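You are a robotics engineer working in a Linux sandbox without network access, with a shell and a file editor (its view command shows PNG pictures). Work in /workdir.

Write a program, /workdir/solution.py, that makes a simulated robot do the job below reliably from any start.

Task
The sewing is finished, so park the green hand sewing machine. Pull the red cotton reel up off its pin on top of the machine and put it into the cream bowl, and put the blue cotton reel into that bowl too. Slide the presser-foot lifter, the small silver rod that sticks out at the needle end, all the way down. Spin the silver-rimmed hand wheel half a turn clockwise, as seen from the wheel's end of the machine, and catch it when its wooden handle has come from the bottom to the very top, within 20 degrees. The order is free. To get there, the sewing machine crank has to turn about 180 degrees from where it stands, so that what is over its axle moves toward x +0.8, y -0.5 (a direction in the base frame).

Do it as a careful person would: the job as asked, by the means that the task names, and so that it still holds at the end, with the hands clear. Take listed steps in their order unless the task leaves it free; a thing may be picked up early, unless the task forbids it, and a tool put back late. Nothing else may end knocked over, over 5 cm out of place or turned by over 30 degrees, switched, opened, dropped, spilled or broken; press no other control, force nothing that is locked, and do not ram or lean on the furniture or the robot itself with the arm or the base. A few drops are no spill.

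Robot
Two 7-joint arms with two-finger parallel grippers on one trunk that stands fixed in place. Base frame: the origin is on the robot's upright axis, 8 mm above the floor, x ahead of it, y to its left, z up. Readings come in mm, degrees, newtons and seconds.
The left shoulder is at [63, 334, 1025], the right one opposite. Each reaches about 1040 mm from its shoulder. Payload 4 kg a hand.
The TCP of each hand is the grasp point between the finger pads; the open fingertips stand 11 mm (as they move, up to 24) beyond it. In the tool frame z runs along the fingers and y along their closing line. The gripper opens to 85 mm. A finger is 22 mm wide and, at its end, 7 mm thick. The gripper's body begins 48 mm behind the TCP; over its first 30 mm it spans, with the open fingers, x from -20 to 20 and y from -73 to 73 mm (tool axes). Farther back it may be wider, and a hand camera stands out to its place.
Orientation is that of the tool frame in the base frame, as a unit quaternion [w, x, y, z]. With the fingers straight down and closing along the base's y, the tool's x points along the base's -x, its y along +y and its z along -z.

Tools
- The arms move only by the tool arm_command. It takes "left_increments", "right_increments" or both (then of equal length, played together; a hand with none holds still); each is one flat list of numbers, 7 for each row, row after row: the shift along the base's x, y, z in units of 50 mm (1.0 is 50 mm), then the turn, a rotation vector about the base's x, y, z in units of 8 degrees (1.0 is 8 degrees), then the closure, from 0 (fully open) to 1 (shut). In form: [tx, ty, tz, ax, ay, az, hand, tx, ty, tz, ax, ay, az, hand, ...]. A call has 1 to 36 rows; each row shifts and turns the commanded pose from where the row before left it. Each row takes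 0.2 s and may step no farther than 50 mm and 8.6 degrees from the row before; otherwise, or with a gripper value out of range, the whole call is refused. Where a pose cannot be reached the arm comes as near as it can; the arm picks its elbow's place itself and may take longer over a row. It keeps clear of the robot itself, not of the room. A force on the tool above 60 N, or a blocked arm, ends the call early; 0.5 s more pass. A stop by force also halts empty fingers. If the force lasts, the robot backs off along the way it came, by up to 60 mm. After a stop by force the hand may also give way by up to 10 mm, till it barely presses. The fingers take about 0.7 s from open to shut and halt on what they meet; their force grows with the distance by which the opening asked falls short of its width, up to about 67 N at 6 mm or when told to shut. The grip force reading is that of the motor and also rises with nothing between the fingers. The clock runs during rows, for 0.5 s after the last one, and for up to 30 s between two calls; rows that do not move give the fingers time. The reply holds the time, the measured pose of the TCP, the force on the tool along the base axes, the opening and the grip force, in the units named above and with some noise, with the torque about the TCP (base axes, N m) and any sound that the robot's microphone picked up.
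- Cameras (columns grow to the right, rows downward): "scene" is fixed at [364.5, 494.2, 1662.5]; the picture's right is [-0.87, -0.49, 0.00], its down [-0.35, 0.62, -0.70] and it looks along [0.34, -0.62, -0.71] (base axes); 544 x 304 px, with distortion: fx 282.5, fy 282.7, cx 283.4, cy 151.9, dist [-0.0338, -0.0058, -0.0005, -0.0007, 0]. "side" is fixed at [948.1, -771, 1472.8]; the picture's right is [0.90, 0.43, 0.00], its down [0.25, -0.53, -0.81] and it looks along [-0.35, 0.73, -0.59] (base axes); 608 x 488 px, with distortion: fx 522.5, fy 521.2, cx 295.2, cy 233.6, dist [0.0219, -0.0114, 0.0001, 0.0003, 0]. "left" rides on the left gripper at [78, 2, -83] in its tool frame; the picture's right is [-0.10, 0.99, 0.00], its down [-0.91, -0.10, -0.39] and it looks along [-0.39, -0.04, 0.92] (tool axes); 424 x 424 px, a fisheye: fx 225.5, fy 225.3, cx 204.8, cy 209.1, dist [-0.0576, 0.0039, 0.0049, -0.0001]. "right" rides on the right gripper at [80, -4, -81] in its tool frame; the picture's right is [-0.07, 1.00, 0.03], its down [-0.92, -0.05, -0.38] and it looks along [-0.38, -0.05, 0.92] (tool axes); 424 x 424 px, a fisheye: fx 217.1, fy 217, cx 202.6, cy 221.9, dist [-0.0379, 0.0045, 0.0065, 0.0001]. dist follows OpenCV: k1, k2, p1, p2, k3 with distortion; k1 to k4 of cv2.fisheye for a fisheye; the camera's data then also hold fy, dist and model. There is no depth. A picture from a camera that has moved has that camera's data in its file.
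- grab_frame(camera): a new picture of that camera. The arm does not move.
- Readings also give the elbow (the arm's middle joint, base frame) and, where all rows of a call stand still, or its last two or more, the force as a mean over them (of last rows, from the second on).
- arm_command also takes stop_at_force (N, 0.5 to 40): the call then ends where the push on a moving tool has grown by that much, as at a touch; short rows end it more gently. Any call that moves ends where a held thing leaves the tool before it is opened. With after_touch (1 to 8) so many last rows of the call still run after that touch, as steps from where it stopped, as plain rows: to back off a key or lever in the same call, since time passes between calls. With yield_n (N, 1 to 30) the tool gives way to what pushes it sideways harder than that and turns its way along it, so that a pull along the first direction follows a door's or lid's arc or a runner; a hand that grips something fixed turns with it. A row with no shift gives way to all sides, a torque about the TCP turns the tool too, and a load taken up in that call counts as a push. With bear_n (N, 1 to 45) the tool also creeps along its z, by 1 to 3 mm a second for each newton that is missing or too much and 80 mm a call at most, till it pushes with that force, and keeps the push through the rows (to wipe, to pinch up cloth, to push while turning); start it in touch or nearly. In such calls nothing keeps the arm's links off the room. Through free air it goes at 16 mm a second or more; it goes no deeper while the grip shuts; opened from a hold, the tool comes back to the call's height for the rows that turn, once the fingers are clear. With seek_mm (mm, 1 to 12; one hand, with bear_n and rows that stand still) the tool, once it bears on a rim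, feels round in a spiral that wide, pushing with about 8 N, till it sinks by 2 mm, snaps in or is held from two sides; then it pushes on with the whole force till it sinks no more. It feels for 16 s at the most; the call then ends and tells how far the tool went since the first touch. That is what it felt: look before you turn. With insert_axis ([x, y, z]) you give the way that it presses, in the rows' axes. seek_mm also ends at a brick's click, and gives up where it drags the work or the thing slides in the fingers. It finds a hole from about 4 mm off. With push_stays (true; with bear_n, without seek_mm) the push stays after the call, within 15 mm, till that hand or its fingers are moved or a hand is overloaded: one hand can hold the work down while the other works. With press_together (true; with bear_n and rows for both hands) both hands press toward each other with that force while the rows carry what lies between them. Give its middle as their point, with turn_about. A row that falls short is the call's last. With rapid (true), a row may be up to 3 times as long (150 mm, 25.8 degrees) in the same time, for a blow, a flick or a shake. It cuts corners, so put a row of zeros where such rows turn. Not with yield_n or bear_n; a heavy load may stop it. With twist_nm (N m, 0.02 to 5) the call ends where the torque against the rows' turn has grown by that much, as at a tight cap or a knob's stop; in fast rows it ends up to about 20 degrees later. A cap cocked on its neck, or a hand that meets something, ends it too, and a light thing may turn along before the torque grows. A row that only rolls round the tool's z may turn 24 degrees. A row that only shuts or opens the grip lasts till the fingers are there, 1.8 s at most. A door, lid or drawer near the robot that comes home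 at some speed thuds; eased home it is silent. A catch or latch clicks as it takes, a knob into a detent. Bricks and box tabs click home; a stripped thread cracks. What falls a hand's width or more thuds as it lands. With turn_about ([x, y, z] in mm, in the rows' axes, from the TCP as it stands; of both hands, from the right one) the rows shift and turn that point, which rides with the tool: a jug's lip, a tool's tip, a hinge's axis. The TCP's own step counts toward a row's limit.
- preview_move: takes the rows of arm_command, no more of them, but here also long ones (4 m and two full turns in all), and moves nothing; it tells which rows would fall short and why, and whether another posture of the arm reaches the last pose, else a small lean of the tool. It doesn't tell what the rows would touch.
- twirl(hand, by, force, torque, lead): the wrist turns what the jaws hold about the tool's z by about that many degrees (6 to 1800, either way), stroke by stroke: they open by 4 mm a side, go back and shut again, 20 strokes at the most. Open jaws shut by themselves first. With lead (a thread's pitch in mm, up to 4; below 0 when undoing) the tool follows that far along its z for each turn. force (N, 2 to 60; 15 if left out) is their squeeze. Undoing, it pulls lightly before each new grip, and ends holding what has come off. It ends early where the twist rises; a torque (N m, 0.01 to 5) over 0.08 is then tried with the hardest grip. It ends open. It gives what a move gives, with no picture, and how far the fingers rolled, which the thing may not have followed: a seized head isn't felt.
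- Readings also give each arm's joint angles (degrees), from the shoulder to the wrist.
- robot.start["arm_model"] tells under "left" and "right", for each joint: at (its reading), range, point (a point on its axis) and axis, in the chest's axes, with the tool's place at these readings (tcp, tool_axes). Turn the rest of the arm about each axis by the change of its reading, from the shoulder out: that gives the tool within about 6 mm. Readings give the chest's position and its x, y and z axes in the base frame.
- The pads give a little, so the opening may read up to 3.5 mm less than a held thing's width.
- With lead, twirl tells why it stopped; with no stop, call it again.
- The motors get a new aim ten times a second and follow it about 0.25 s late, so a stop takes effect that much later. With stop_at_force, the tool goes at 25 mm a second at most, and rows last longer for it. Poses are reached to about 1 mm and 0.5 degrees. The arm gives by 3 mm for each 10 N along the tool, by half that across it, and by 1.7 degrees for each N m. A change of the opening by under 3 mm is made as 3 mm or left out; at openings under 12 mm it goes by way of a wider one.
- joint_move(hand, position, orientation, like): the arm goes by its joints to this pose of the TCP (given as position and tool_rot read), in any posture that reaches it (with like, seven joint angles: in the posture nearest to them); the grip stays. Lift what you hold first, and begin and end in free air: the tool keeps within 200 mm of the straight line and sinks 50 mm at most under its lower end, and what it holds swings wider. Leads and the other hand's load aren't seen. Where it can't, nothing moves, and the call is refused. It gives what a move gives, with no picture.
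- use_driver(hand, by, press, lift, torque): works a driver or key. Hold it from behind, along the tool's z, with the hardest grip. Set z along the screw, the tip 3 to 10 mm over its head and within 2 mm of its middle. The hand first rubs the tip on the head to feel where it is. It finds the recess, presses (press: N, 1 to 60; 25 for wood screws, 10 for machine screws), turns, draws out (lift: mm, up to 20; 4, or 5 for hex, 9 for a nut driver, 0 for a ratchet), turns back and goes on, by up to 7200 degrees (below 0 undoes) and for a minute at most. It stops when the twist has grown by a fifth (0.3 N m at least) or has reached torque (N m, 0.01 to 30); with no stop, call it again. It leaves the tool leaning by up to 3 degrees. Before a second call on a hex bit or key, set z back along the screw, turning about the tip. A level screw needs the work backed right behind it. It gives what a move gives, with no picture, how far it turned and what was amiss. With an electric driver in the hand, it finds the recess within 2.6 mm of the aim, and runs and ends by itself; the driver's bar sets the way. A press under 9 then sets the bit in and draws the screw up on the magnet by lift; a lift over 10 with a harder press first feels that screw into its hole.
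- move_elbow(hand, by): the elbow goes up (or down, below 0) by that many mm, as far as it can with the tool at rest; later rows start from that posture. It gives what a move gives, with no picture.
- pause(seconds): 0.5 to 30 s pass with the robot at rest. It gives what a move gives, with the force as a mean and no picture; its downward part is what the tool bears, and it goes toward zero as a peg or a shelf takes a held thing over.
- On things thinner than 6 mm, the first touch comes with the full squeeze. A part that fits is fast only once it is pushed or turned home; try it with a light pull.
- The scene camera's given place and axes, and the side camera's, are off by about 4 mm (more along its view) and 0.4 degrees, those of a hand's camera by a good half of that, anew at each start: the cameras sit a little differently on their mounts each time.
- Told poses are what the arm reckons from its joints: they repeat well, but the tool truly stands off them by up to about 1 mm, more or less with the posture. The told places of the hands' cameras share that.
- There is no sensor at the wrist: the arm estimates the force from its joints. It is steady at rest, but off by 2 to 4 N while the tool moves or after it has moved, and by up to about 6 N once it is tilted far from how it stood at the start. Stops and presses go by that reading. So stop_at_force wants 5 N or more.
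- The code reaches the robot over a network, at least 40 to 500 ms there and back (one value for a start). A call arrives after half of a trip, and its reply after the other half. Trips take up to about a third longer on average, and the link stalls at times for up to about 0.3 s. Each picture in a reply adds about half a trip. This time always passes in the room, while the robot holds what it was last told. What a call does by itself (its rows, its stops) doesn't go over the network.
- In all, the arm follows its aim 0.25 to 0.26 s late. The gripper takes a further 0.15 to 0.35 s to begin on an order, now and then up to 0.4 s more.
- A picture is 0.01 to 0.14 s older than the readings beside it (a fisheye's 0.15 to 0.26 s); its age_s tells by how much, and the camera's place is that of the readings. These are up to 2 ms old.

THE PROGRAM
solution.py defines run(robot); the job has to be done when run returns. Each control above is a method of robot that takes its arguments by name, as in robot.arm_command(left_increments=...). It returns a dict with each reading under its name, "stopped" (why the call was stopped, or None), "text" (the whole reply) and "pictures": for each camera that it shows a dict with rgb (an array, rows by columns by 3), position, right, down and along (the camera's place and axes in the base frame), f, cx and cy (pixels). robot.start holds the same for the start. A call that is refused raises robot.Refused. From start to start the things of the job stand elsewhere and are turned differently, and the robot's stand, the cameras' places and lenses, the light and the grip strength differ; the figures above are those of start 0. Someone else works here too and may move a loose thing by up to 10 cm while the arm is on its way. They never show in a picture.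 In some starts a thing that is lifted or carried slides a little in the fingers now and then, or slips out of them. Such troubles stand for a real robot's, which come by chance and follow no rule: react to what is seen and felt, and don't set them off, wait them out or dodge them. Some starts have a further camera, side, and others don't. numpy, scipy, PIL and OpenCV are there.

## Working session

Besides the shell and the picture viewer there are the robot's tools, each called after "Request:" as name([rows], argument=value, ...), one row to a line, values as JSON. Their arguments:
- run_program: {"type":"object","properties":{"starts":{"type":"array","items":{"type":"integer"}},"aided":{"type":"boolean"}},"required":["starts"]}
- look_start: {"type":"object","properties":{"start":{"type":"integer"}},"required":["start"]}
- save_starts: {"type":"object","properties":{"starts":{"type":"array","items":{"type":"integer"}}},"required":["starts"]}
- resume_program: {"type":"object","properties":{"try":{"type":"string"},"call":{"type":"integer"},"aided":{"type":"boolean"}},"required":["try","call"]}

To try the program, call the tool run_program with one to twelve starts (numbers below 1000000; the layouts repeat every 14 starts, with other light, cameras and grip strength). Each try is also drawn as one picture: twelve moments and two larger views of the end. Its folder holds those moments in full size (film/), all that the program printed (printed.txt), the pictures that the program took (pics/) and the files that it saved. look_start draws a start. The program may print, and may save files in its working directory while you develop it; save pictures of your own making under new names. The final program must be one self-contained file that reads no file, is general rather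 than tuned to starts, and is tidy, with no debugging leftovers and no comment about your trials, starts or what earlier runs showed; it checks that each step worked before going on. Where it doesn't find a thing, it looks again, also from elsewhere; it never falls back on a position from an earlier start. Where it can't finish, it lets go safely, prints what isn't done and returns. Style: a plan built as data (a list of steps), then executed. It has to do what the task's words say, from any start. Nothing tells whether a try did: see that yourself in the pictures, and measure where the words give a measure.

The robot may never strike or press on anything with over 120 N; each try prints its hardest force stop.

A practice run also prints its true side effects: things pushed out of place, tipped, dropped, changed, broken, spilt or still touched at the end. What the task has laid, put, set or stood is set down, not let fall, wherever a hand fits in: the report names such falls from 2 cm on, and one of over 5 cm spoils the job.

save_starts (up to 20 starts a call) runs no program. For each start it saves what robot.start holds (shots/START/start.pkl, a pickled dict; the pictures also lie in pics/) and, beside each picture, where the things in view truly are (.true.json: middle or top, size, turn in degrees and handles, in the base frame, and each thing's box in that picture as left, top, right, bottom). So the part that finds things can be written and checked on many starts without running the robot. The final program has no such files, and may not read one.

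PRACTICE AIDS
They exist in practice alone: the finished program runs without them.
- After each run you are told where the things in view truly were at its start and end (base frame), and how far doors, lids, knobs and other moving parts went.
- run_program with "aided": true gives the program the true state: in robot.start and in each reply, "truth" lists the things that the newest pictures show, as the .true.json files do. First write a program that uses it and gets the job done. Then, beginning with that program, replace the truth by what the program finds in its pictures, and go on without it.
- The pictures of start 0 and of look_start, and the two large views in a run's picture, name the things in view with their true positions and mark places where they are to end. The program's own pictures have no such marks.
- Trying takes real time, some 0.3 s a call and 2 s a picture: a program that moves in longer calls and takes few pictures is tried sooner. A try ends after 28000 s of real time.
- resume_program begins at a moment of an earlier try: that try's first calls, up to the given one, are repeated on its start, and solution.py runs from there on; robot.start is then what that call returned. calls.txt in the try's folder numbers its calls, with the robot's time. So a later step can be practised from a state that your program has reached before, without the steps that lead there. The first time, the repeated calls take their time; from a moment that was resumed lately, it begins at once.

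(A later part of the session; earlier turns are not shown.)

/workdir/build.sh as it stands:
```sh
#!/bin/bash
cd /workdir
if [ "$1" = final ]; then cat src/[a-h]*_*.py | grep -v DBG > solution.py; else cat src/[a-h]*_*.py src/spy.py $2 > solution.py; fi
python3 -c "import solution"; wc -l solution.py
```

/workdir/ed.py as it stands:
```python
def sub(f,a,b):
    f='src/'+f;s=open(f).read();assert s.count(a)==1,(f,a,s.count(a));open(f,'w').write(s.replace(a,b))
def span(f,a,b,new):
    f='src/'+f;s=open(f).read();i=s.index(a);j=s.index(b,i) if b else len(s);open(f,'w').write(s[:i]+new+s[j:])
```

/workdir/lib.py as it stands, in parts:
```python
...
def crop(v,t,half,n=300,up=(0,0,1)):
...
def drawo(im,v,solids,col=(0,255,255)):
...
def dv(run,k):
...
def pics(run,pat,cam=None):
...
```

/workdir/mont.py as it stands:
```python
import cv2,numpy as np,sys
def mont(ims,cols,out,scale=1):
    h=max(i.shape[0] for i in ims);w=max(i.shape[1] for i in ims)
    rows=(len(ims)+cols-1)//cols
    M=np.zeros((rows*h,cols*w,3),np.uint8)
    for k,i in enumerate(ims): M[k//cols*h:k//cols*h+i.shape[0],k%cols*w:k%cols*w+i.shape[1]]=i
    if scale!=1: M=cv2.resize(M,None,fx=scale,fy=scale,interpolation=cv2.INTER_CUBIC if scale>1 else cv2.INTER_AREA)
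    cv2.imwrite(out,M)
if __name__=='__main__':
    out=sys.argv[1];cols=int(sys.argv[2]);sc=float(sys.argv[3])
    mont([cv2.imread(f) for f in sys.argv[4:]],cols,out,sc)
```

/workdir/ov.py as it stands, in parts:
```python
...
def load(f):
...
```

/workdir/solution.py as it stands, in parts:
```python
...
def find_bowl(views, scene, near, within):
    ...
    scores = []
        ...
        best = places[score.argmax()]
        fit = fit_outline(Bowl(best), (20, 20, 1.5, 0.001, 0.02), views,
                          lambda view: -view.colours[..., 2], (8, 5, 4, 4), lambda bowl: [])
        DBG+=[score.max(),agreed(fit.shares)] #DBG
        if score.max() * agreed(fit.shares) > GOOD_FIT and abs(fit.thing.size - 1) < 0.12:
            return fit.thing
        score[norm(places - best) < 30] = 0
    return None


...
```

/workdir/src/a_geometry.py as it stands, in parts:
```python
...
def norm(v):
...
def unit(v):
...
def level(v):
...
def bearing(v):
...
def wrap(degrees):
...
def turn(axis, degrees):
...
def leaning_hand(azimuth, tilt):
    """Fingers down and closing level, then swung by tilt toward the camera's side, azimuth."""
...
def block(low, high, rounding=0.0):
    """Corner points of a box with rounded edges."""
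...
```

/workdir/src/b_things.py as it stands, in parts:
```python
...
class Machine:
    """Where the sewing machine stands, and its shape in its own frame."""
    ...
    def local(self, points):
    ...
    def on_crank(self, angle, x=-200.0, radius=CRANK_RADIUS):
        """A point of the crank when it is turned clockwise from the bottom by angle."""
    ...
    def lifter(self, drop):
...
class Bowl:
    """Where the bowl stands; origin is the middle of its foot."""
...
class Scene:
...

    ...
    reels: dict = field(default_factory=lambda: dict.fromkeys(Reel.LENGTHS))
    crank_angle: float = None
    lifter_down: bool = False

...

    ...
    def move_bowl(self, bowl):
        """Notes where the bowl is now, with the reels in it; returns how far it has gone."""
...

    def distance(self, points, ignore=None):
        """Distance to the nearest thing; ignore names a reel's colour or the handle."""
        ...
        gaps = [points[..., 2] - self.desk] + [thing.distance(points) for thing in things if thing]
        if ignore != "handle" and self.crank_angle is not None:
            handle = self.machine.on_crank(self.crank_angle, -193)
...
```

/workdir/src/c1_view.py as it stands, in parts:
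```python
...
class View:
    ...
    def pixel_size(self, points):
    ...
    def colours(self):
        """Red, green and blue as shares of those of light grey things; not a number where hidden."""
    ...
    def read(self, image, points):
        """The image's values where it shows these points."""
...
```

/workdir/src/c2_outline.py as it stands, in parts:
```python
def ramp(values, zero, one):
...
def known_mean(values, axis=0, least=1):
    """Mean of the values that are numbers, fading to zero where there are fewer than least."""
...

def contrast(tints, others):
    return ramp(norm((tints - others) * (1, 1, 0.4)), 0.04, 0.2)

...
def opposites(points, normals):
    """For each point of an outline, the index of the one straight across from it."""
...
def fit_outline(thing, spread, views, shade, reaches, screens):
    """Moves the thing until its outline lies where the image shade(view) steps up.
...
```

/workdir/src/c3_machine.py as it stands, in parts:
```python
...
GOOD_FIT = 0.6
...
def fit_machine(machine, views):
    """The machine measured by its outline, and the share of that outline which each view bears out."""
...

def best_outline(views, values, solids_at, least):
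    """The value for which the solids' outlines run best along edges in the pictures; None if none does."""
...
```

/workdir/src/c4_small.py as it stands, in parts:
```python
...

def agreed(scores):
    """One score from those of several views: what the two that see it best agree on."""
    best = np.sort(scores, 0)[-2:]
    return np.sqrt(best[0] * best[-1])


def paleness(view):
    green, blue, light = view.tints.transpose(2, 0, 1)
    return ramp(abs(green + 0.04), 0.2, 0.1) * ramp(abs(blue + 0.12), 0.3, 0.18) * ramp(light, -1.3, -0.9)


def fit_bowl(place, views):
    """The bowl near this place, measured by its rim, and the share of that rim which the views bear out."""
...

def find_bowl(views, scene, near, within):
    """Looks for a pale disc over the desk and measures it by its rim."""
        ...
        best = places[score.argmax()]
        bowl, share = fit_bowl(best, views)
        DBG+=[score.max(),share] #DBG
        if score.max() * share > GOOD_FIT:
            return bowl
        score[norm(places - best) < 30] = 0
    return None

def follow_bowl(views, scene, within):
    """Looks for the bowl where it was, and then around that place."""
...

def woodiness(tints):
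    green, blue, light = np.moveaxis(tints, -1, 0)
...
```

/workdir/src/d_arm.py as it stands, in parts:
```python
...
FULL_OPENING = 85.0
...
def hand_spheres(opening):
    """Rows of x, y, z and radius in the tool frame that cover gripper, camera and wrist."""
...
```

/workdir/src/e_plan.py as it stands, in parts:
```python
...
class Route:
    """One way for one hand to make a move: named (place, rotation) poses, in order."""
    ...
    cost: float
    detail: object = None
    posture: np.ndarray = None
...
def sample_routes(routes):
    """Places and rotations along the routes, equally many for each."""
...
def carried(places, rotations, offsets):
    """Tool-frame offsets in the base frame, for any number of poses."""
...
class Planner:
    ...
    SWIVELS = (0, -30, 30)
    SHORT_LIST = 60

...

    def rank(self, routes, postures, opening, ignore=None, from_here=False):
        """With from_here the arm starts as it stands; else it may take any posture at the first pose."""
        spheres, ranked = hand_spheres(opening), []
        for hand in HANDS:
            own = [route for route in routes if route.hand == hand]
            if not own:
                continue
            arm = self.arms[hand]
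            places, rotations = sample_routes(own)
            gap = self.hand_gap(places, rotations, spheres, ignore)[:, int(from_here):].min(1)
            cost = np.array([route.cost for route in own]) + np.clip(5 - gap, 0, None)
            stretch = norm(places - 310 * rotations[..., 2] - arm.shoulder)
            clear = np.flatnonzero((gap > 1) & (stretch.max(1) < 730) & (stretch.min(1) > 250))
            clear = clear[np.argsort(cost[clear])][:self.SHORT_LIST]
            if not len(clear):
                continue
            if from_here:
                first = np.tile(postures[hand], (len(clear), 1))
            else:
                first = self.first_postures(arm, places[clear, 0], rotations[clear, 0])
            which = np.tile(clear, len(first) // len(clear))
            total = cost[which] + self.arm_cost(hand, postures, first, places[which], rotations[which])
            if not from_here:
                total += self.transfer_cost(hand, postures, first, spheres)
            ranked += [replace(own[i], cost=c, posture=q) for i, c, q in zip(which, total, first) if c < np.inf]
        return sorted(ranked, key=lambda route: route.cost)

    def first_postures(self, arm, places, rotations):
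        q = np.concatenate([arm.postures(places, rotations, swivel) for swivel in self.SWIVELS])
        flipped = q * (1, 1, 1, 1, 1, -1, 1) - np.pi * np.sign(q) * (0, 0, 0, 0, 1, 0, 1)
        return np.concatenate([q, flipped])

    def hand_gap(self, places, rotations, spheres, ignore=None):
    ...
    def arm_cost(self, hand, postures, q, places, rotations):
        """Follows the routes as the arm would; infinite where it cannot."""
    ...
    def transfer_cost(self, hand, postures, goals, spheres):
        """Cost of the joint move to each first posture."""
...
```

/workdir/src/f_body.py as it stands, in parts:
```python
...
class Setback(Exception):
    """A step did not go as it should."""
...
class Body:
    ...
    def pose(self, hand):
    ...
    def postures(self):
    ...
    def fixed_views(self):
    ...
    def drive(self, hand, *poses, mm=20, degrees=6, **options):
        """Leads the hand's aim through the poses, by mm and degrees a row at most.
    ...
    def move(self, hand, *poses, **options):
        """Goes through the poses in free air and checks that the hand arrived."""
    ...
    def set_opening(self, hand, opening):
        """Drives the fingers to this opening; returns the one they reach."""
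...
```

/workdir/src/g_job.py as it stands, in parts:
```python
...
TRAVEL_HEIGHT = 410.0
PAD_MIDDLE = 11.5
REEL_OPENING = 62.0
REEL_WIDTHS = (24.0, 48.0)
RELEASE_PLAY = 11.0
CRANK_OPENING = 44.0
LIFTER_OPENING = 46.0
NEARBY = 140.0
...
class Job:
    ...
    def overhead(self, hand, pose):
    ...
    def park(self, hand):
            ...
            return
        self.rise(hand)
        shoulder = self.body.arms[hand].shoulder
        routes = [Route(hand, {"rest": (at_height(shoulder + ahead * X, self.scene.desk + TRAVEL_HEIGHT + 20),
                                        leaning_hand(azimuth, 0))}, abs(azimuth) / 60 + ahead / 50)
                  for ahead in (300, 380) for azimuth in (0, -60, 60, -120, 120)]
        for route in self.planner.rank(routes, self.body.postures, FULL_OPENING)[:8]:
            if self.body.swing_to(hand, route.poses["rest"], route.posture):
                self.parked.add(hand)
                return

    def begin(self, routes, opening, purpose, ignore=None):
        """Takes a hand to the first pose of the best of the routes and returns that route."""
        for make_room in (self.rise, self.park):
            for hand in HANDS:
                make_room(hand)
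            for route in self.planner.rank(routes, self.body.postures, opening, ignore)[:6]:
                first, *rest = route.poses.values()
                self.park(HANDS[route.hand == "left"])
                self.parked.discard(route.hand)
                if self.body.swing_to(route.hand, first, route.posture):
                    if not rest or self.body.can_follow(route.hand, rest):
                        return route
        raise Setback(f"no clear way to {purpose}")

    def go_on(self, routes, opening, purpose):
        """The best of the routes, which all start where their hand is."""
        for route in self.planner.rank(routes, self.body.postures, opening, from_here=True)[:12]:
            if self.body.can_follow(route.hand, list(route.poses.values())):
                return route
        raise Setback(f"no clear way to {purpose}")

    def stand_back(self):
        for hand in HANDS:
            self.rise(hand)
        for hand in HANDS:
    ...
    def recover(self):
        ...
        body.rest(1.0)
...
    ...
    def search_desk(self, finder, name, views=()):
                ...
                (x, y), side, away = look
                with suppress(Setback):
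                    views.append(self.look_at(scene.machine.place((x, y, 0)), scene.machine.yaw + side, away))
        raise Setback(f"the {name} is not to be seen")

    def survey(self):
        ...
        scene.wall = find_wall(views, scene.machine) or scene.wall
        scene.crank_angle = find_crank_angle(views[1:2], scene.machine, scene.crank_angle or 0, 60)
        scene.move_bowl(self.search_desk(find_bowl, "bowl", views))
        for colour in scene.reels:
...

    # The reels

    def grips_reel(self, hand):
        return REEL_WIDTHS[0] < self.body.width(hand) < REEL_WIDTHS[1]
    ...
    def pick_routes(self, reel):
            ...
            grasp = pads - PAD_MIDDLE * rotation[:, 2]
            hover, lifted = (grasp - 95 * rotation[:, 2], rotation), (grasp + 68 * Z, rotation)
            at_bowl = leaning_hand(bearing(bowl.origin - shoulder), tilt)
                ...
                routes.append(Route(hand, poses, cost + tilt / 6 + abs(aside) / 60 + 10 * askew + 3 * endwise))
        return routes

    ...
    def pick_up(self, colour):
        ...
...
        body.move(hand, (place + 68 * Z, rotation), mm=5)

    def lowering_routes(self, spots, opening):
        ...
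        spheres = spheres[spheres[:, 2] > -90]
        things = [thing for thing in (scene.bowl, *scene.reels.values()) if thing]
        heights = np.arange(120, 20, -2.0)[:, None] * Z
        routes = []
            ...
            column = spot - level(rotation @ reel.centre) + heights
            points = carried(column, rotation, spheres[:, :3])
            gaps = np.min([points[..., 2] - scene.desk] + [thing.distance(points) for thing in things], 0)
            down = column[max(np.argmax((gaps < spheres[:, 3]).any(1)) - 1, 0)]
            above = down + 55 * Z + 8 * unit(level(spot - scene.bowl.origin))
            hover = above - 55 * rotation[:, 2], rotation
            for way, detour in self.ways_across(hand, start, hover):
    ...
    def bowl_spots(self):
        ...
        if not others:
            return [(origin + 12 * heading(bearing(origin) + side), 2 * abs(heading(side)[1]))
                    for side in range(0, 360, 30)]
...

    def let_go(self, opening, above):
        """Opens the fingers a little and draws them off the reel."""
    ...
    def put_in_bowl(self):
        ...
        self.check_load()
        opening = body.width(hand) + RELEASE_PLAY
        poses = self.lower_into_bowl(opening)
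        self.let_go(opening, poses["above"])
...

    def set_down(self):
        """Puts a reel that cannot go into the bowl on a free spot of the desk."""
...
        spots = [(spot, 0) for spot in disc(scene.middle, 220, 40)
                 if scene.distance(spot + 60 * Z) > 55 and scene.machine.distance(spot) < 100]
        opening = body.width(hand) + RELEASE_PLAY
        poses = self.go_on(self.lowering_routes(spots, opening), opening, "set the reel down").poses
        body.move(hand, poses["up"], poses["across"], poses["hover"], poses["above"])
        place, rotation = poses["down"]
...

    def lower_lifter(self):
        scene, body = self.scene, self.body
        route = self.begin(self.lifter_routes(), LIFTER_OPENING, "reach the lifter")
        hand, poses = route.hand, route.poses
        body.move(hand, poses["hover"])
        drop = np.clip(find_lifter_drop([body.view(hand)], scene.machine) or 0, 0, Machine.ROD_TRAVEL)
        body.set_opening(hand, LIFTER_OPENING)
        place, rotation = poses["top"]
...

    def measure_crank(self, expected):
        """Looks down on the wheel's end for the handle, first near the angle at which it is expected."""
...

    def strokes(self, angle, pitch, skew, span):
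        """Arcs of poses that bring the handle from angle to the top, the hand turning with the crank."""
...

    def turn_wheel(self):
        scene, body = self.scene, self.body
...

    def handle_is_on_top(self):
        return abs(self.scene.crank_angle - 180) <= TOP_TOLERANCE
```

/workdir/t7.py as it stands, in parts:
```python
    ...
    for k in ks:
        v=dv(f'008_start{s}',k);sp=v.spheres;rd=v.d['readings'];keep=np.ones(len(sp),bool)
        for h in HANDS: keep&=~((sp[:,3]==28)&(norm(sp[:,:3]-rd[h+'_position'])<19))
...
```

```bash
cd /workdir && grep -h find_lifter_drop runs/008*/log.txt | awk '{printf "%s/%s ",$2,$4}'; python - <<'EOF'
from ed import *
span('c4_small.py','def fit_bowl(','def find_bowl','')
span('c4_small.py','def follow_bowl(','def woodiness','')
sub('c4_small.py','''        bowl, share = fit_bowl(best, views)
        DBG+=[score.max(),share] #DBG
        if score.max() * share > GOOD_FIT:
            return bowl
''','''        fit = fit_outline(Bowl(best), (20, 20, 1.5, 0.001, 0.02), views,
                          lambda view: -view.colours[..., 2], (8, 5, 4, 4), lambda bowl: [])
        DBG+=[score.max(),agreed(fit.shares)] #DBG
        if score.max() * agreed(fit.shares) > GOOD_FIT and abs(fit.thing.size - 1) < 0.12:
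            return fit.thing
''')
sub('c4_small.py','ramp(abs(green + 0.04), 0.2, 0.1) * ramp(abs(blue + 0.12)','ramp(abs(green), 0.24, 0.14) * ramp(abs(blue + 0.12)')
sub('c2_outline.py' if 'def contrast' in open('src/c2_outline.py').read() else 'c1_view.py','''def contrast(tints, others):
    return ramp(norm((tints - others) * (1, 1, 0.4)), 0.04, 0.2)''','''def contrast(tints, others, plain=0.2):
    return ramp(norm((tints - others) * (1, 1, 0.4)), plain / 5, plain)''')
span('c3_machine.py','def best_outline',None,'''def best_outline(views, values, solids_at, plain, least):
    """The value for which the solids' outlines run best along edges in the pictures; None if none does."""
    def score(view, solids):
        marks = []
        for points, normals in (outline(view, solid) for solid in solids):
            gap = np.maximum(2.2, 1.3 * view.pixel_size(points))[:, None] * normals
            edge = contrast(view.read(view.tints, points - gap), view.read(view.tints, points + gap), plain)
            marks.extend(np.minimum(edge, edge[opposites(points, normals)]))
        return known_mean(marks, least=0.6 * len(marks))

    scores = np.array([[score(view, solids_at(value)) for value in values] for view in views])
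    scores = uniform_filter(agreed(scores), 3)
    global DBG; DBG=scores
    return float(values[scores.argmax()]) if scores.max() > least else None


def find_crank_angle(views, machine, expected):
    """Looks for the handle near the angle at which it is expected, and then all round."""
    for within, least in ((30, 0.56), (180, 0.66)):
        angle = best_outline(views, expected + np.arange(-within, within, 2), machine.crank, 0.11, least)
        if angle is not None:
            return wrap(angle - 90) + 90
    return None


def find_lifter_drop(views, machine):
    return best_outline(views, np.arange(-8, Machine.ROD_TRAVEL + 9), machine.lifter, 0.2, 0.55)


''')
ag='''def agreed(scores):
    """One score from those of several views: what the two that see it best agree on."""
    best = np.sort(scores, 0)[-2:]
    return np.sqrt(best[0] * best[-1])


'''
sub('c4_small.py',ag,'');sub('c2_outline.py','def contrast',ag+'def contrast')
sub('b_things.py','crank_angle: float = None','crank_angle: float = 0.0')
sub('b_things.py','if ignore != "handle" and self.crank_angle is not None:','if ignore != "handle":')

# planner in batches
span('e_plan.py','    def rank(','    def first_postures','''    def rank(self, routes, postures, opening, ignore=None, from_here=False):
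        """With from_here the arm starts as it stands; else it may take any posture at the first pose."""
        spheres, ranked = hand_spheres(opening), []
        for hand in {route.hand for route in routes}:
            own = [route for route in routes if route.hand == hand]
            ranked += self.feasible(hand, own, postures, spheres, ignore, from_here)
        return sorted(ranked, key=lambda route: route.cost)

    def feasible(self, hand, routes, postures, spheres, ignore, from_here):
        """The most promising routes that this hand's arm can follow, with their full cost and first posture."""
        arm, found = self.arms[hand], []
        places, rotations = sample_routes(routes)
        gap = self.hand_gap(places, rotations, spheres, ignore)[:, int(from_here):].min(1)
        cost = np.array([route.cost for route in routes]) + np.clip(5 - gap, 0, None)
        stretch = norm(places - 310 * rotations[..., 2] - arm.shoulder)
        clear = np.flatnonzero((gap > 1) & (stretch.max(1) < 730) & (stretch.min(1) > 250))
        queue = clear[np.argsort(cost[clear])]
        while len(queue) and len(found) < 12:
            batch, queue = np.split(queue, [self.BATCH])
            if from_here:
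                first = np.tile(postures[hand], (len(batch), 1))
            else:
                first = self.first_postures(arm, places[batch, 0], rotations[batch, 0])
            which = np.tile(batch, len(first) // len(batch))
            total = cost[which] + self.arm_cost(hand, postures, first, places[which], rotations[which])
            if not from_here:
                total += self.transfer_cost(hand, postures, first, spheres)
            found += [replace(routes[i], cost=c, posture=q) for i, c, q in zip(which, total, first) if c < np.inf]
        return found

''')
sub('e_plan.py','SHORT_LIST = 60','BATCH = 60')

sub('g_job.py','''        scene.crank_angle = find_crank_angle(views[1:2], scene.machine, scene.crank_angle or 0, 60)
''','''        with suppress(Setback):
            self.measure_crank(views[1:2])
''')
sub('g_job.py','''    # The reels

''','''    def confirm_machine(self, view):
        machine = self.scene.machine
        fit = fit_machine(machine, [view] + self.body.fixed_views())
        if fit.shares.max() < GOOD_FIT or norm(fit.thing.place(Machine.BASE) - machine.place(Machine.BASE)).max() > 12:
            raise Setback("the sewing machine is not where it was")

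    # The reels

''')
span('g_job.py','            hover, lifted = (grasp - 95','        return routes','''            hover, lifted = (grasp - 95 * rotation[:, 2], rotation), (grasp + LIFT * Z, rotation)
            cost = tilt / 6 + abs(aside) / 60 + 10 * askew + 3 * endwise
            for at_bowl in (leaning_hand(bearing(bowl.origin - shoulder), tilt), rotation):
                over = bowl.place(160 * Z) - 40 * at_bowl[:, 2], at_bowl
                for way, detour in self.ways_across(hand, lifted, over):
                    poses = {"entry": self.overhead(hand, hover), "hover": hover, "grasp": (grasp, rotation),
                             "lifted": lifted, **way, "over": over, "bowl": (bowl.place(100 * Z), at_bowl)}
                    routes.append(Route(hand, poses, cost + detour))
''')
sub('g_job.py','(place + 68 * Z, rotation), mm=5)','(place + LIFT * Z, rotation), mm=5)')
sub('g_job.py','PAD_MIDDLE = 11.5\n','LIFT = 75.0\nPAD_MIDDLE = 11.5\n')
sub('g_job.py','''            above = down + 55 * Z + 8 * unit(level(spot - scene.bowl.origin))
''','''            outward = level(spot - scene.bowl.origin)
            above = down + 55 * Z + np.clip(norm(outward) - SIDE_STEP, 0, 8) * unit(outward)
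''')
sub('g_job.py','origin + 12 * heading','origin + SIDE_STEP * heading')
sub('g_job.py','RELEASE_PLAY = 11.0\n','RELEASE_PLAY = 11.0\nSIDE_STEP = 11.0\n')
span('g_job.py','        self.rise(hand)\n        views = [body.view(hand)] + body.fixed_views()','    def let_go','''        self.rise(hand)
        place, rotation = body.pose(hand)
        for roll in (0, 45, -45):
            body.drive(hand, (place, rotation @ turn(Z, roll)))
            for camera in [hand] + body.fixed_cameras:
                bowl = find_bowl([body.view(camera)], scene, scene.bowl.origin, 2 * NEARBY)
                if bowl:
                    scene.move_bowl(bowl)
                    return np.inf
        raise Setback("the bowl is not where it was")

    def lower_into_bowl(self, opening):
        """Carries the reel to the bowl, makes sure of the bowl twice on the way down, and lowers the reel in.

        A reel that has slid down in the fingers touches early; later rounds allow more for that.
        """
        body, hand = self.body, self.body.load.hand
        for allowance in (22, 28, 34, 40):
            planned = self.scene.bowl.origin
            poses = self.go_on(self.lowering_routes(self.bowl_spots(), opening), opening, "reach into the bowl").poses
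            body.move(hand, poses["up"], poses["across"], poses["hover"])
            if self.track_bowl() > 10:
                continue
            shift = level(self.scene.bowl.origin - planned)
            poses = {name: (place + shift, rotation) for name, (place, rotation) in poses.items()}
            body.move(hand, poses["above"], mm=5, stop_at_force=10)
            if self.track_bowl() < 5:
                body.drive(hand, poses["down"], mm=2.5, stop_at_force=6)
                if norm(body.pose(hand)[0] - poses["down"][0]) < allowance:
                    return poses
            body.move(hand, poses["above"], poses["hover"], mm=12)
        raise Setback("the reel does not go into the bowl")

''')
span('g_job.py','    def set_down','        opening = body.width(hand) + RELEASE_PLAY\n        poses = self.go_on(self.lowering_routes(spots','''    def set_down(self):
        """Puts a reel that cannot go into the bowl on the free desk between bowl and machine."""
        scene, body, hand = self.scene, self.body, self.body.load.hand
        corners = scene.machine.place(level(block(*Machine.BASE))[::2])
        places = np.linspace(scene.bowl.origin, corners, 16).reshape(-1, 3)
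        room = np.min([thing.distance(places + 40 * Z) for thing in scene.things()], 0)
        spots = [(place, max(0, 80 - gap) / 5) for place, gap in zip(places, room) if gap > 30]
''')
sub('g_job.py','''        things = [thing for thing in (scene.bowl, *scene.reels.values()) if thing]
''','')
sub('g_job.py','[thing.distance(points) for thing in things], 0)','[thing.distance(points) for thing in scene.things()], 0)')
span('b_things.py','    def distance(self, points, ignore=None):','        if ignore != "handle"','''    def things(self, ignore=None):
        reels = [reel for colour, reel in self.reels.items() if colour != ignore]
        return [thing for thing in (self.machine, self.wall, self.bowl, *reels) if thing]

    def distance(self, points, ignore=None):
        """Distance to the nearest thing; ignore names a reel's colour or the handle."""
        gaps = [points[..., 2] - self.desk] + [thing.distance(points) for thing in self.things(ignore)]
''')
sub('g_job.py','''            points = carried(column, rotation, spheres[:, :3])
            gaps = np.min([points[..., 2] - scene.desk] + [thing.distance(points) for thing in scene.things()], 0)
''','''            gaps = scene.distance(carried(column, rotation, spheres[:, :3]))
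''')
sub('g_job.py','''        hand, poses = route.hand, route.poses
        body.move(hand, poses["hover"])
''','''        hand, poses = route.hand, route.poses
        self.confirm_machine(body.view(hand))
        body.move(hand, poses["hover"])
''')
span('g_job.py','    def measure_crank','    def strokes','''    def measure_crank(self, views):
        angle = find_crank_angle(views, self.scene.machine, self.scene.crank_angle)
        if angle is None:
            raise Setback("the wheel's handle is not to be seen")
        self.scene.crank_angle = angle

''')
span('g_job.py','    def turn_wheel','    def handle_is_on_top','''    def reach_for_handle(self):
        """Brings a hand close to the wheel's handle, looking on the way; returns its route."""
        scene, body = self.scene, self.body
        for _ in range(3):
            planned = scene.crank_angle
            route = self.begin(self.wheel_routes(planned), CRANK_OPENING, "reach the wheel's handle", "handle")
            from_above = body.view(route.hand)
            self.confirm_machine(from_above)
            body.move(route.hand, route.poses["hover"])
            self.measure_crank([from_above, body.view(route.hand)])
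            if abs(scene.crank_angle - planned) < 9:
                return route
        raise Setback("the wheel's handle does not stay in one place")

    def crank_up(self):
        """Leads the handle to the top, stroke by stroke; returns a picture of it from nearby."""
        body, route = self.body, self.reach_for_handle()
        hand, ends = route.hand, np.linspace(self.scene.crank_angle, 180, len(route.arcs) + 1)[1:]
        body.set_opening(hand, CRANK_OPENING)
        for arc, end in zip(route.arcs, ends):
            body.move(hand, arc[0], mm=5, degrees=4, stop_at_force=15)
            width = body.set_opening(hand, Machine.HANDLE_WIDTH - 5)
            if abs(width - Machine.HANDLE_WIDTH) > 3.5:
                raise Setback(f"the fingers closed to {width:.0f} mm, so they missed the wheel's handle")
            stopped = body.drive(hand, *arc[1:], stop_at_force=40)
            if stopped:
                raise Setback(stopped)
            self.scene.crank_angle = end
            body.set_opening(hand, CRANK_OPENING)
        body.move(hand, route.poses["out"], mm=8)
        body.set_opening(hand, FULL_OPENING)
        return body.view(hand)

    def turn_wheel(self):
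        machine = self.scene.machine
        views = [] if self.handle_is_on_top() else [self.crank_up()]
        self.measure_crank(views + [self.look_at(machine.on_crank(180), machine.yaw + 145, 230)])

''')
sub('e_plan.py','detail: object = None','arcs: list = None')
s=open('src/g_job.py').read()
import re
print([l.strip() for l in s.split('\n') if 'self.body.load' in l])
EOF
./build.sh dev && python -c "import solution"
```

```text
2.0/0.85 30.0/0.97 35.0/0.74 27.0/0.97 27.0/0.97 -2.0/0.75 25.0/0.96 None/0.47 27.0/0.99 None/0.44 27.0/1.0 2.0/0.89 29.0/0.97 ['if self.body.load and not self.grips_reel(self.body.load.hand):', 'self.body.load = None', 'empty = not self.body.load or self.body.load.hand != hand', 'self.body.load = Load(hand, in_hand, rotation)', 'scene, hand, reel = self.scene, self.body.load.hand, self.body.load.reel', 'facing = bearing(np.cross(self.body.load.attitude[:, 1], -Z))', 'rotation = turn(Z, bearing(spot - self.body.arms[hand].shoulder) + aside - facing) @ self.body.load.attitude', 'if not self.grips_reel(self.body.load.hand):', 'raise Setback(f"the {self.body.load.reel.colour} reel has slipped out of the fingers")', 'scene, body, hand = self.scene, self.body, self.body.load.hand', 'body, hand = self.body, self.body.load.hand', 'hand = self.body.load.hand', 'self.body.load = None', 'scene, body, hand, colour = self.scene, self.body, self.body.load.hand, self.body.load.reel.colour', 'scene, body, hand = self.scene, self.body, self.body.load.hand', 'if not self.body.load:']
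1737 solution.py
```

```bash
cd /workdir && grep -B3 -A9 -m1 find_lifter_drop runs/008_start13/log.txt | cut -c1-150; cat > t8.py <<'EOF'
from lib import *
import lib
ims=[]
for s in (4,6,7,8,11,13):
    r=f'008_start{s}'
    for k in pics(r,'lower_lifter')[:2]:
        v=dv(r,k);m=v.sc.machine;a=find_lifter_drop([v],m);print(s,k,a,np.int32(100*lib.DBG[::3]),np.int32(m.local(v.eye)))
        w,im=crop(v,m.place(Machine.ROD-12*Z),60,280);drawo(im,w,m.lifter(0)+m.lifter(27));cv2.putText(im,f'{s}/{k}',(5,20),0,.6,(0,255,255),2);ims.append(im)
mont(ims,4,'v/a.png')
EOF
python t8.py
```

```text
  547.7 joi l [297.5  48.6 410.9] F [-0.8 -2.9 -1.8] w 85.0 q [-99  18   2  98 -75  72   8]
  551.5 arm l [297.   48.4 178.6] F [-2.7 -3.6 -1.1] w 85.0 q [-100   41    0  114  -91   66   50]
       pic 96 left ['carry_out', 'attempt', 'lower_lifter']
        find_lifter_drop   35.0 score 0.74 cpu 0.1
  555.0 arm l [297.   48.4 178.9] F [-2.8 -3.5 -1. ] w 46.4 q [-100   41    0  114  -91   66   50]
  559.9 arm l [264.8 -10.2 127.9] F [ 5.3 -2.   3.4] w 51.1 q [ -94   50   -3  110 -101   61   56]
  561.3 arm l [261.3 -10.8 125.1] F [ 5.5 -3.2  2.7] w 51.5 q [ -94   50   -3  110 -101   60   56]
  563.4 arm l [261.4 -12.7 130.1] F [ 5.2 -6.4  9.4] w 37.1 q [ -94   49   -3  110 -101   60   56]
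slide the presser-foot lifter down: the fingers closed to 37 mm, so they missed the lifter
  566.6 arm l [261.2 -12.7 130.1] F [ 3.1 -4.3  3.2] w 37.1 q [ -93   49   -3  110 -101   60   57]
  568.5 arm l [261.2 -12.7 130.2] F [-3.3 -3.5 -1.7] w 49.1 q [ -93   49   -3  110 -101   60   57]
  572.2 arm l [287.5  39.6 150.2] F [-2.1 -3.4 -1.7] w 48.4 q [-99  45   0 114 -95  65  56]
  575.6 arm l [281.5  40.8 407.9] F [-2.9 -2.5 -2.7] w 48.4 q [-97  17   2  99 -76  70  10]
4 172 -2.0 [ 4 23 75 21 61 48 22  8  3  4  6  3  0  1  3] [334 143 195]
4 173 25.0 [ 0  0  1  4  8  8 16 55 66 43 70 95 19  4  3] [334 144 195]
6 19 None [ 1  7 33 32 15 10 13  7  0  0  0  0  1  1  0] [327 135 221]
6 20 27.0 [ 4  7  9 12 13  9  7 38 27  9 11 92 93 27  6] [326 136 221]
7 142 None [ 3  4 22 30 33 12 11  8  1  2  2  0  0  4  2] [326 132 218]
7 143 27.0 [ 6  8 12 19 19  9 10 37 31 12  7 89 98 46  2] [326 132 219]
8 192 2.0 [38 54 37 83 81 36  8 12 12  2  1  3  1  0  7] [369 108 213]
8 193 29.0 [ 7  1 13 16  6  0  0  0  5  6  6 11 91 93 57] [370 107 212]
11 172 2.0 [ 0  4  5 75 62 19  2  7  8  1  1  0  3  2  0] [377 114 208]
11 173 30.0 [ 1  0  0  2  2  5  3  6  5  8  8 25 91 96 49] [376 116 209]
13 96 35.0 [55 51 22 42 61 16 26 32 14 19 45 32 19 24 66] [416  82 197]
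13 105 27.0 [49 48 25 17 36 39 33 35 56 71 45 93 95 60 33] [413  82 196]
```

View /workdir/v/a.png

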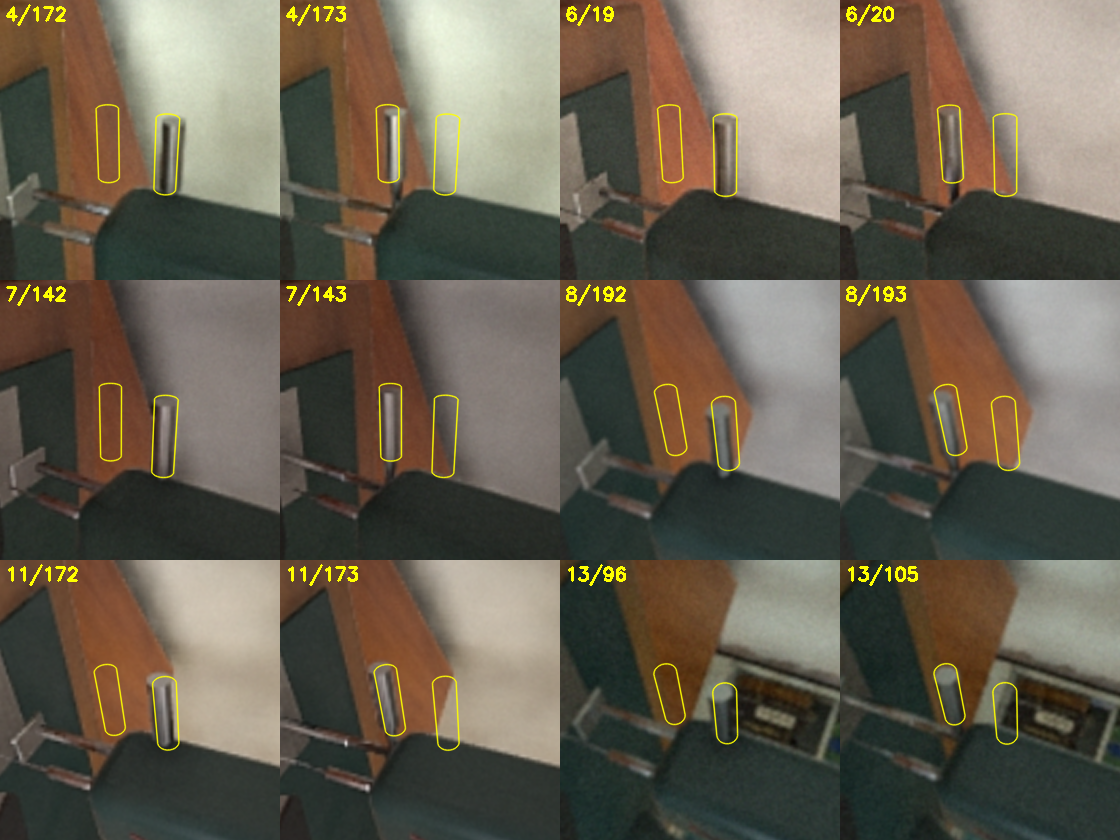

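```bash
cd /workdir && python - <<'EOF'
from ed import *
sub('c3_machine.py','np.arange(-8, Machine.ROD_TRAVEL + 9), machine.lifter, 0.2, 0.55)','np.arange(-5, Machine.ROD_TRAVEL + 6), machine.lifter, 0.2, 0.85)')
EOF
./build.sh dev
```

```text
1737 solution.py
```

Request:
run_program(starts=[4,7,8,11,13,6], aided=true)

```text
start 4: the program ran to its end; ended at 397 s after 194 calls; force stops 0; side effects: none; picture: runs/009_start4/film.png
truly, at the start (base frame, mm): reel of red machine thread middle [858.0, 246.0, 1012.0], turned -58.0 degrees; sugar basin middle [546.0, 374.0, 783.0], turned 31.0 degrees; cotton reel middle [620.0, 276.0, 779.0], turned 33.0 degrees; presser foot lifter middle [796.0, 465.0, 879.0], slid to 0.2 (shut 0.0, open 27.0); sewing machine crank middle [904.0, 112.0, 956.0], turned to 0.0 degrees (shut 0.0, open 360.0); quilt patch middle [468.0, 558.0, 761.0], its own corners [[354.0, 554.0, 761.0], [469.0, 447.0, 763.0], [578.0, 561.0, 763.0], [462.0, 667.0, 762.0]], 100% lying open
truly, at the end (base frame, mm): reel of red machine thread middle [549.0, 365.0, 780.0], turned -77.0 degrees; sugar basin middle [541.0, 376.0, 783.0], turned 32.0 degrees; cotton reel middle [528.0, 387.0, 789.0], turned 4.0 degrees; presser foot lifter middle [796.0, 465.0, 853.0], slid to 27.0 (shut 0.0, open 27.0); sewing machine crank middle [904.0, 112.0, 969.0], turned to 176.9 degrees (shut 0.0, open 360.0)
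truly, parts that move: presser foot lifter slides from 0 (shut) to 27 (open) mm: 0.2 at the start, 0.2 to 27 on the way, 27 at the end; sewing machine crank turns from 0 (shut) to 360 (open) degrees: 0 at the start, 0 to 176.9 on the way, 176.9 at the end; needle bar slides from 0 (shut) to 30 (open) mm: 2 at the start, 2 to 27.8 on the way, 27.5 at the end; sewing table button drawer slides from 0 (shut) to 352 (open) mm: 0 at the start, 0 to 0 on the way, 0 at the end; sewing table scrap drawer slides from 0 (shut) to 352 (open) mm: 0 at the start, 0 to 0 on the way, 0 at the end; sewing table thread drawer slides from 0 (shut) to 352 (open) mm: 60.8 at the start, 60.8 to 60.8 on the way, 60.8 at the end
turn the hand wheel until its handle is on top: the wheel's handle is not to be seen
The sewing machine is parked.
cpu 30

start 7: the program ran to its end; ended at 1202 s after 543 calls; force stops 0; side effects: none; picture: runs/009_start7/film.png
truly, at the start (base frame, mm): reel of red machine thread middle [904.0, 154.0, 1010.0], turned -129.0 degrees; sugar basin middle [605.0, 402.0, 782.0], turned -43.0 degrees; cotton reel middle [681.0, 190.0, 777.0], turned 60.0 degrees; presser foot lifter middle [842.0, 374.0, 878.0], slid to 0.2 (shut 0.0, open 27.0); sewing machine crank middle [949.0, 21.0, 955.0], turned to 0.0 degrees (shut 0.0, open 360.0)
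truly, at the end (base frame, mm): reel of red machine thread middle [668.0, 291.0, 774.0], turned -178.0 degrees; sugar basin middle [606.0, 402.0, 782.0], turned -43.0 degrees; cotton reel middle [617.0, 406.0, 781.0], turned 80.0 degrees; presser foot lifter middle [842.0, 374.0, 851.0], slid to 27.0 (shut 0.0, open 27.0); sewing machine crank middle [949.0, 21.0, 968.0], turned to 176.5 degrees (shut 0.0, open 360.0)
truly, parts that move: presser foot lifter slides from 0 (shut) to 27 (open) mm: 0.2 at the start, 0.2 to 27 on the way, 27 at the end; sewing machine crank turns from 0 (shut) to 360 (open) degrees: 0 at the start, 0 to 176.5 on the way, 176.5 at the end; needle bar slides from 0 (shut) to 30 (open) mm: 2 at the start, 2 to 27.8 on the way, 27.5 at the end; sewing table scrap drawer slides from 0 (shut) to 352 (open) mm: 69.6 at the start, 69.6 to 69.6 on the way, 69.6 at the end; sewing table button drawer slides from 0 (shut) to 352 (open) mm: 0 at the start, 0 to 0 on the way, 0 at the end; sewing table thread drawer slides from 0 (shut) to 352 (open) mm: 0 at the start, 0 to 0 on the way, 0 at the end
put the red reel into the bowl: the reel does not go into the bowl
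put the red reel into the bowl: the reel does not go into the bowl
put the red reel into the bowl: the reel does not go into the bowl
put the red reel into the bowl: the reel does not go into the bowl
put the red reel into the bowl: the reel does not go into the bowl
put the red reel into the bowl: the reel does not go into the bowl
REFUSED joint_move it found no way there; nothing moved
Not done: put the red reel into the bowl
cpu 58

start 8: the program ran to its end; ended at 351 s after 150 calls; force stops 0; side effects: none; picture: runs/009_start8/film.png
truly, at the start (base frame, mm): reel of red machine thread middle [807.0, 307.0, 1023.0], turned 121.0 degrees; sugar basin middle [464.0, 527.0, 795.0], turned -136.0 degrees; cotton reel middle [587.0, 327.0, 790.0], turned 43.0 degrees; presser foot lifter middle [741.0, 525.0, 891.0], slid to 0.2 (shut 0.0, open 27.0); sewing machine crank middle [856.0, 175.0, 968.0], turned to 0.0 degrees (shut 0.0, open 360.0)
truly, at the end (base frame, mm): reel of red machine thread middle [468.0, 516.0, 791.0], turned 128.0 degrees; sugar basin middle [462.0, 528.0, 795.0], turned -135.0 degrees; cotton reel middle [454.0, 543.0, 799.0], turned -21.0 degrees; presser foot lifter middle [741.0, 525.0, 864.0], slid to 27.0 (shut 0.0, open 27.0); sewing machine crank middle [856.0, 175.0, 980.0], turned to 180.7 degrees (shut 0.0, open 360.0)
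truly, parts that move: presser foot lifter slides from 0 (shut) to 27 (open) mm: 0.2 at the start, -0 to 27 on the way, 27 at the end; sewing machine crank turns from 0 (shut) to 360 (open) degrees: 0 at the start, 0 to 180.7 on the way, 180.7 at the end; needle bar slides from 0 (shut) to 30 (open) mm: 2 at the start, 2 to 27.8 on the way, 27.7 at the end; sewing table scrap drawer slides from 0 (shut) to 352 (open) mm: 0 at the start, 0 to 0 on the way, 0 at the end; sewing table button drawer slides from 0 (shut) to 352 (open) mm: 66.2 at the start, 66.2 to 66.2 on the way, 66.2 at the end; sewing table thread drawer slides from 0 (shut) to 352 (open) mm: 0 at the start, 0 to 0 on the way, 0 at the end
The sewing machine is parked.
cpu 22

start 11: the program ran to its end; ended at 339 s after 157 calls; force stops 0; side effects: none; picture: runs/009_start11/film.png
truly, at the start (base frame, mm): reel of red machine thread middle [835.0, 213.0, 1006.0], turned 178.0 degrees; sugar basin middle [498.0, 499.0, 778.0], turned -35.0 degrees; cotton reel middle [613.0, 274.0, 773.0], turned 41.0 degrees; presser foot lifter middle [801.0, 439.0, 874.0], slid to 0.2 (shut 0.0, open 27.0); sewing machine crank middle [864.0, 76.0, 951.0], turned to 0.0 degrees (shut 0.0, open 360.0)
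truly, at the end (base frame, mm): reel of red machine thread middle [510.0, 499.0, 775.0], turned 146.0 degrees; sugar basin middle [495.0, 500.0, 778.0], turned -35.0 degrees; cotton reel middle [480.0, 500.0, 782.0], turned 35.0 degrees; presser foot lifter middle [801.0, 439.0, 847.0], slid to 27.0 (shut 0.0, open 27.0); sewing machine crank middle [865.0, 76.0, 963.0], turned to 182.5 degrees (shut 0.0, open 360.0)
truly, parts that move: presser foot lifter slides from 0 (shut) to 27 (open) mm: 0.2 at the start, 0.1 to 27 on the way, 27 at the end; sewing machine crank turns from 0 (shut) to 360 (open) degrees: 0 at the start, 0 to 182.5 on the way, 182.5 at the end; needle bar slides from 0 (shut) to 30 (open) mm: 2 at the start, 2 to 27.7 on the way, 27.7 at the end; sewing table scrap drawer slides from 0 (shut) to 352 (open) mm: 32.2 at the start, 32.2 to 32.2 on the way, 32.2 at the end; sewing table thread drawer slides from 0 (shut) to 352 (open) mm: 52.4 at the start, 52.4 to 52.4 on the way, 52.4 at the end; sewing table button drawer slides from 0 (shut) to 352 (open) mm: 0 at the start, 0 to 0 on the way, 0 at the end
The sewing machine is parked.
cpu 28

start 13: the program ran to its end; ended at 311 s after 130 calls; force stops 0; side effects: none; picture: runs/009_start13/film.png
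truly, at the start (base frame, mm): reel of red machine thread middle [522.0, 709.0, 1014.0], turned 41.0 degrees; sugar basin middle [103.0, 594.0, 785.0], turned -85.0 degrees; cotton reel middle [328.0, 609.0, 781.0], turned 75.0 degrees; presser foot lifter middle [344.0, 851.0, 881.0], slid to 0.2 (shut 0.0, open 27.0); sewing machine crank middle [636.0, 627.0, 958.0], turned to 0.0 degrees (shut 0.0, open 360.0)
truly, at the end (base frame, mm): reel of red machine thread middle [118.0, 593.0, 783.0], turned 28.0 degrees; sugar basin middle [103.0, 595.0, 785.0], turned -84.0 degrees; cotton reel middle [88.0, 596.0, 789.0], turned 24.0 degrees; presser foot lifter middle [344.0, 851.0, 855.0], slid to 27.0 (shut 0.0, open 27.0); sewing machine crank middle [636.0, 627.0, 971.0], turned to 179.5 degrees (shut 0.0, open 360.0)
truly, parts that move: presser foot lifter slides from 0 (shut) to 27 (open) mm: 0.2 at the start, 0 to 27 on the way, 27 at the end; sewing machine crank turns from 0 (shut) to 360 (open) degrees: 0 at the start, -0.1 to 179.5 on the way, 179.5 at the end; needle bar slides from 0 (shut) to 30 (open) mm: 2 at the start, 2 to 27.7 on the way, 27.7 at the end; sewing table scrap drawer slides from 0 (shut) to 352 (open) mm: 0 at the start, 0 to 0 on the way, 0 at the end; sewing table button drawer slides from 0 (shut) to 352 (open) mm: 0 at the start, 0 to 0 on the way, 0 at the end; sewing table thread drawer slides from 0 (shut) to 352 (open) mm: 28.5 at the start, 28.5 to 28.5 on the way, 28.5 at the end
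The sewing machine is parked.
cpu 22

start 6: the program ran to its end; ended at 292 s after 129 calls; force stops 0; side effects: none; picture: runs/009_start6/film.png
truly, at the start (base frame, mm): reel of red machine thread middle [320.0, -819.0, 1023.0], turned -24.0 degrees; sugar basin middle [576.0, -514.0, 795.0], turned 122.0 degrees; cotton reel middle [351.0, -582.0, 790.0], turned -27.0 degrees; presser foot lifter middle [541.0, -766.0, 891.0], slid to 0.2 (shut 0.0, open 27.0); sewing machine crank middle [185.0, -860.0, 968.0], turned to 0.0 degrees (shut 0.0, open 360.0)
truly, at the end (base frame, mm): reel of red machine thread middle [584.0, -526.0, 792.0], turned 13.0 degrees; sugar basin middle [576.0, -514.0, 795.0], turned 122.0 degrees; cotton reel middle [569.0, -500.0, 799.0], turned -36.0 degrees; presser foot lifter middle [541.0, -766.0, 864.0], slid to 27.0 (shut 0.0, open 27.0); sewing machine crank middle [185.0, -860.0, 980.0], turned to 178.8 degrees (shut 0.0, open 360.0)
truly, parts that move: presser foot lifter slides from 0 (shut) to 27 (open) mm: 0.2 at the start, -0 to 27 on the way, 27 at the end; sewing machine crank turns from 0 (shut) to 360 (open) degrees: 0 at the start, -0.4 to 178.8 on the way, 178.8 at the end; needle bar slides from 0 (shut) to 30 (open) mm: 2 at the start, 2 to 23.5 on the way, 3.8 at the end; sewing table scrap drawer slides from 0 (shut) to 352 (open) mm: 28.7 at the start, 28.7 to 28.7 on the way, 28.7 at the end; sewing table button drawer slides from 0 (shut) to 352 (open) mm: 50.2 at the start, 50.2 to 50.2 on the way, 50.2 at the end; sewing table thread drawer slides from 0 (shut) to 352 (open) mm: 0 at the start, 0 to 0 on the way, 0 at the end
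The sewing machine is parked.
cpu 21
```

```bash
cd /workdir; sed -n '/pic 6 /,/pic 14 /p' runs/009_start7/log.txt | cut -c1-170; for s in 4 7 8 11 13 6; do echo "== $s"; grep -E "find_crank|find_lifter" runs/009_start$s/log.txt | awk '{printf "%s:%s/%s ",substr($1,6,5),$(NF-4),$(NF-2)}'; echo; grep -c STOP runs/009_start$s/log.txt; done
```

```text
       pic 6 left ['stow_reel', 'pick_up', 'reach_for']
        find_reel red 140.0 Reel(colour='red', centre=([ 904.4,  154.7, 1010.7]), axis=([0., 0., 1.])) score 0.9 cpu 0.2
   61.1 arm l [ 37.7  33.9 296.5] F [ 4.  -2.1  1. ] w 62.3 q [ 16  44  27  69 -78  40  77]
   64.3 arm l [  7.1   6.3 268.2] F [ 4.2 -3.9  1.9] w 62.3 q [ 16  50  27  61 -77  39  73]
   66.3 arm l [  7.1   6.3 268. ] F [ 4.  -4.1  1.9] w 31.3 q [ 16  50  27  61 -77  39  73]
   70.5 arm l [  5.7   6.8 343. ] F [ 3.1 -3.9  0.2] w 31.3 q [ 17  48  33  52 -70  46  60]
   78.1 arm l [370.9 218.5 138.2] F [ 2.7 -4.8  0.5] w 30.8 q [-26  46  22 100 -75  78 145]
       pic 7 left ['put_in_bowl', 'lower_into_bowl', 'track_bowl']
        find_bowl  140.0 Bowl(origin=([604.9, 401.8, 757.7]), yaw=(5.9522112335565285e-05), size=(1.0040296592226827)) score [1.0, 0.99] cpu 0.1
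   83.7 arm l [328.8 204.2 107.3] F [ 3.9 -4.3  1.5] w 30.8 q [-22  50  21 100 -81  74 146]
       pic 8 left ['put_in_bowl', 'lower_into_bowl', 'track_bowl']
        find_bowl  140.0 None score [] cpu 0.0
   89.7 arm l [327.7 204.6 412.8] F [ 2.2 -3.4 -2.1] w 29.7 q [-18  25  27  79 -66  90 104]
   91.1 arm l [326.3 204.6 414.6] F [ 2.6 -3.5 -1.9] w 29.7 q [-18  25  27  79 -66  90 104]
       pic 9 left ['put_in_bowl', 'lower_into_bowl', 'track_bowl']
        find_bowl  280.0 Bowl(origin=([604.8, 402.1, 757.7]), yaw=(-4.426977393988338e-06), size=(1.0106414939576114)) score [0.83, 1.0] cpu 0.1
  100.8 arm l [371.9 218.2 139.8] F [ 3.5 -3.7 -0.4] w 29.7 q [-26  46  22 100 -75  78 145]
  104.0 arm l [372.4 217.5 139.8] F [ 3.1 -2.8  0.3] w 29.7 q [-26  46  22 100 -75  78 144]
       pic 10 left ['put_in_bowl', 'lower_into_bowl', 'track_bowl']
        find_bowl  140.0 Bowl(origin=([604.9, 401.7, 757.7]), yaw=(-1.8866966345411055e-05), size=(1.004634517050249)) score [1.0, 1.0] cpu 0.1
  110.1 arm l [328.1 203.8 109.2] F [ 3.8 -4.4  2. ] w 29.7 q [-22  49  20 100 -80  74 146]
       pic 11 left ['put_in_bowl', 'lower_into_bowl', 'track_bowl']
        find_bowl  140.0 None score [] cpu 0.0
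  116.2 arm l [326.2 203.8 413.5] F [ 2.7 -3.2 -2.4] w 29.7 q [-18  25  26  79 -66  90 104]
  117.6 arm l [323.7 203.3 414.9] F [ 3.4 -4.5 -1.6] w 29.7 q [-18  25  26  78 -66  90 103]
       pic 12 left ['put_in_bowl', 'lower_into_bowl', 'track_bowl']
        find_bowl  280.0 Bowl(origin=([604.6, 402.1, 757.8]), yaw=(2.2848003046958853e-05), size=(1.0129507004756493)) score [1.0, 1.0] cpu 0.1
  127.4 arm l [370.8 219.1 141.2] F [ 3.4 -2.8  0.6] w 29.7 q [-26  46  23 100 -76  78 145]
  128.8 arm l [373.7 218.2 137.8] F [ 2.7 -3.1  1.1] w 29.7 q [-26  46  23 100 -75  79 145]
  132.3 arm l [373.6 218.2 138. ] F [ 2.7 -3.1  1. ] w 29.7 q [-26  46  23 100 -75  79 145]
       pic 13 left ['put_in_bowl', 'lower_into_bowl', 'track_bowl']
        find_bowl  140.0 Bowl(origin=([604.9, 401.9, 757.7]), yaw=(1.4324136083341375e-05), size=(1.0044085659302693)) score [1.0, 1.0] cpu 0.1
  138.1 arm l [329.8 204.  106.6] F [ 4.9 -0.6  1.1] w 29.7 q [-22  50  20 100 -80  74 146]
       pic 14 left ['put_in_bowl', 'lower_into_bowl', 'track_bowl']
== 4
crank:-2.0/0.77 lifte:None/0.64 lifte:28.0/0.98 crank:-12.0/0.69 crank:None/0.47 crank:-2.0/0.75 crank:2.0/0.71 crank:176.0/0.84 
0
== 7
crank:-2.0/0.77 crank:-2.0/0.87 lifte:None/0.44 lifte:24.0/0.99 crank:6.0/0.66 crank:180.0/0.72 
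0
== 8
crank:-4.0/0.86 lifte:2.0/0.96 lifte:30.0/0.96 crank:4.0/0.86 crank:178.0/0.8 
0
== 11
crank:-2.0/0.75 lifte:2.0/0.86 lifte:30.0/0.96 crank:2.0/0.83 crank:180.0/0.79 
0
== 13
crank:0.0/0.79 lifte:None/0.66 lifte:29.0/0.96 crank:4.0/0.76 crank:178.0/0.82 
0
== 6
crank:-2.0/0.83 lifte:None/0.61 lifte:26.0/0.98 crank:4.0/0.78 crank:178.0/0.78 
0
```

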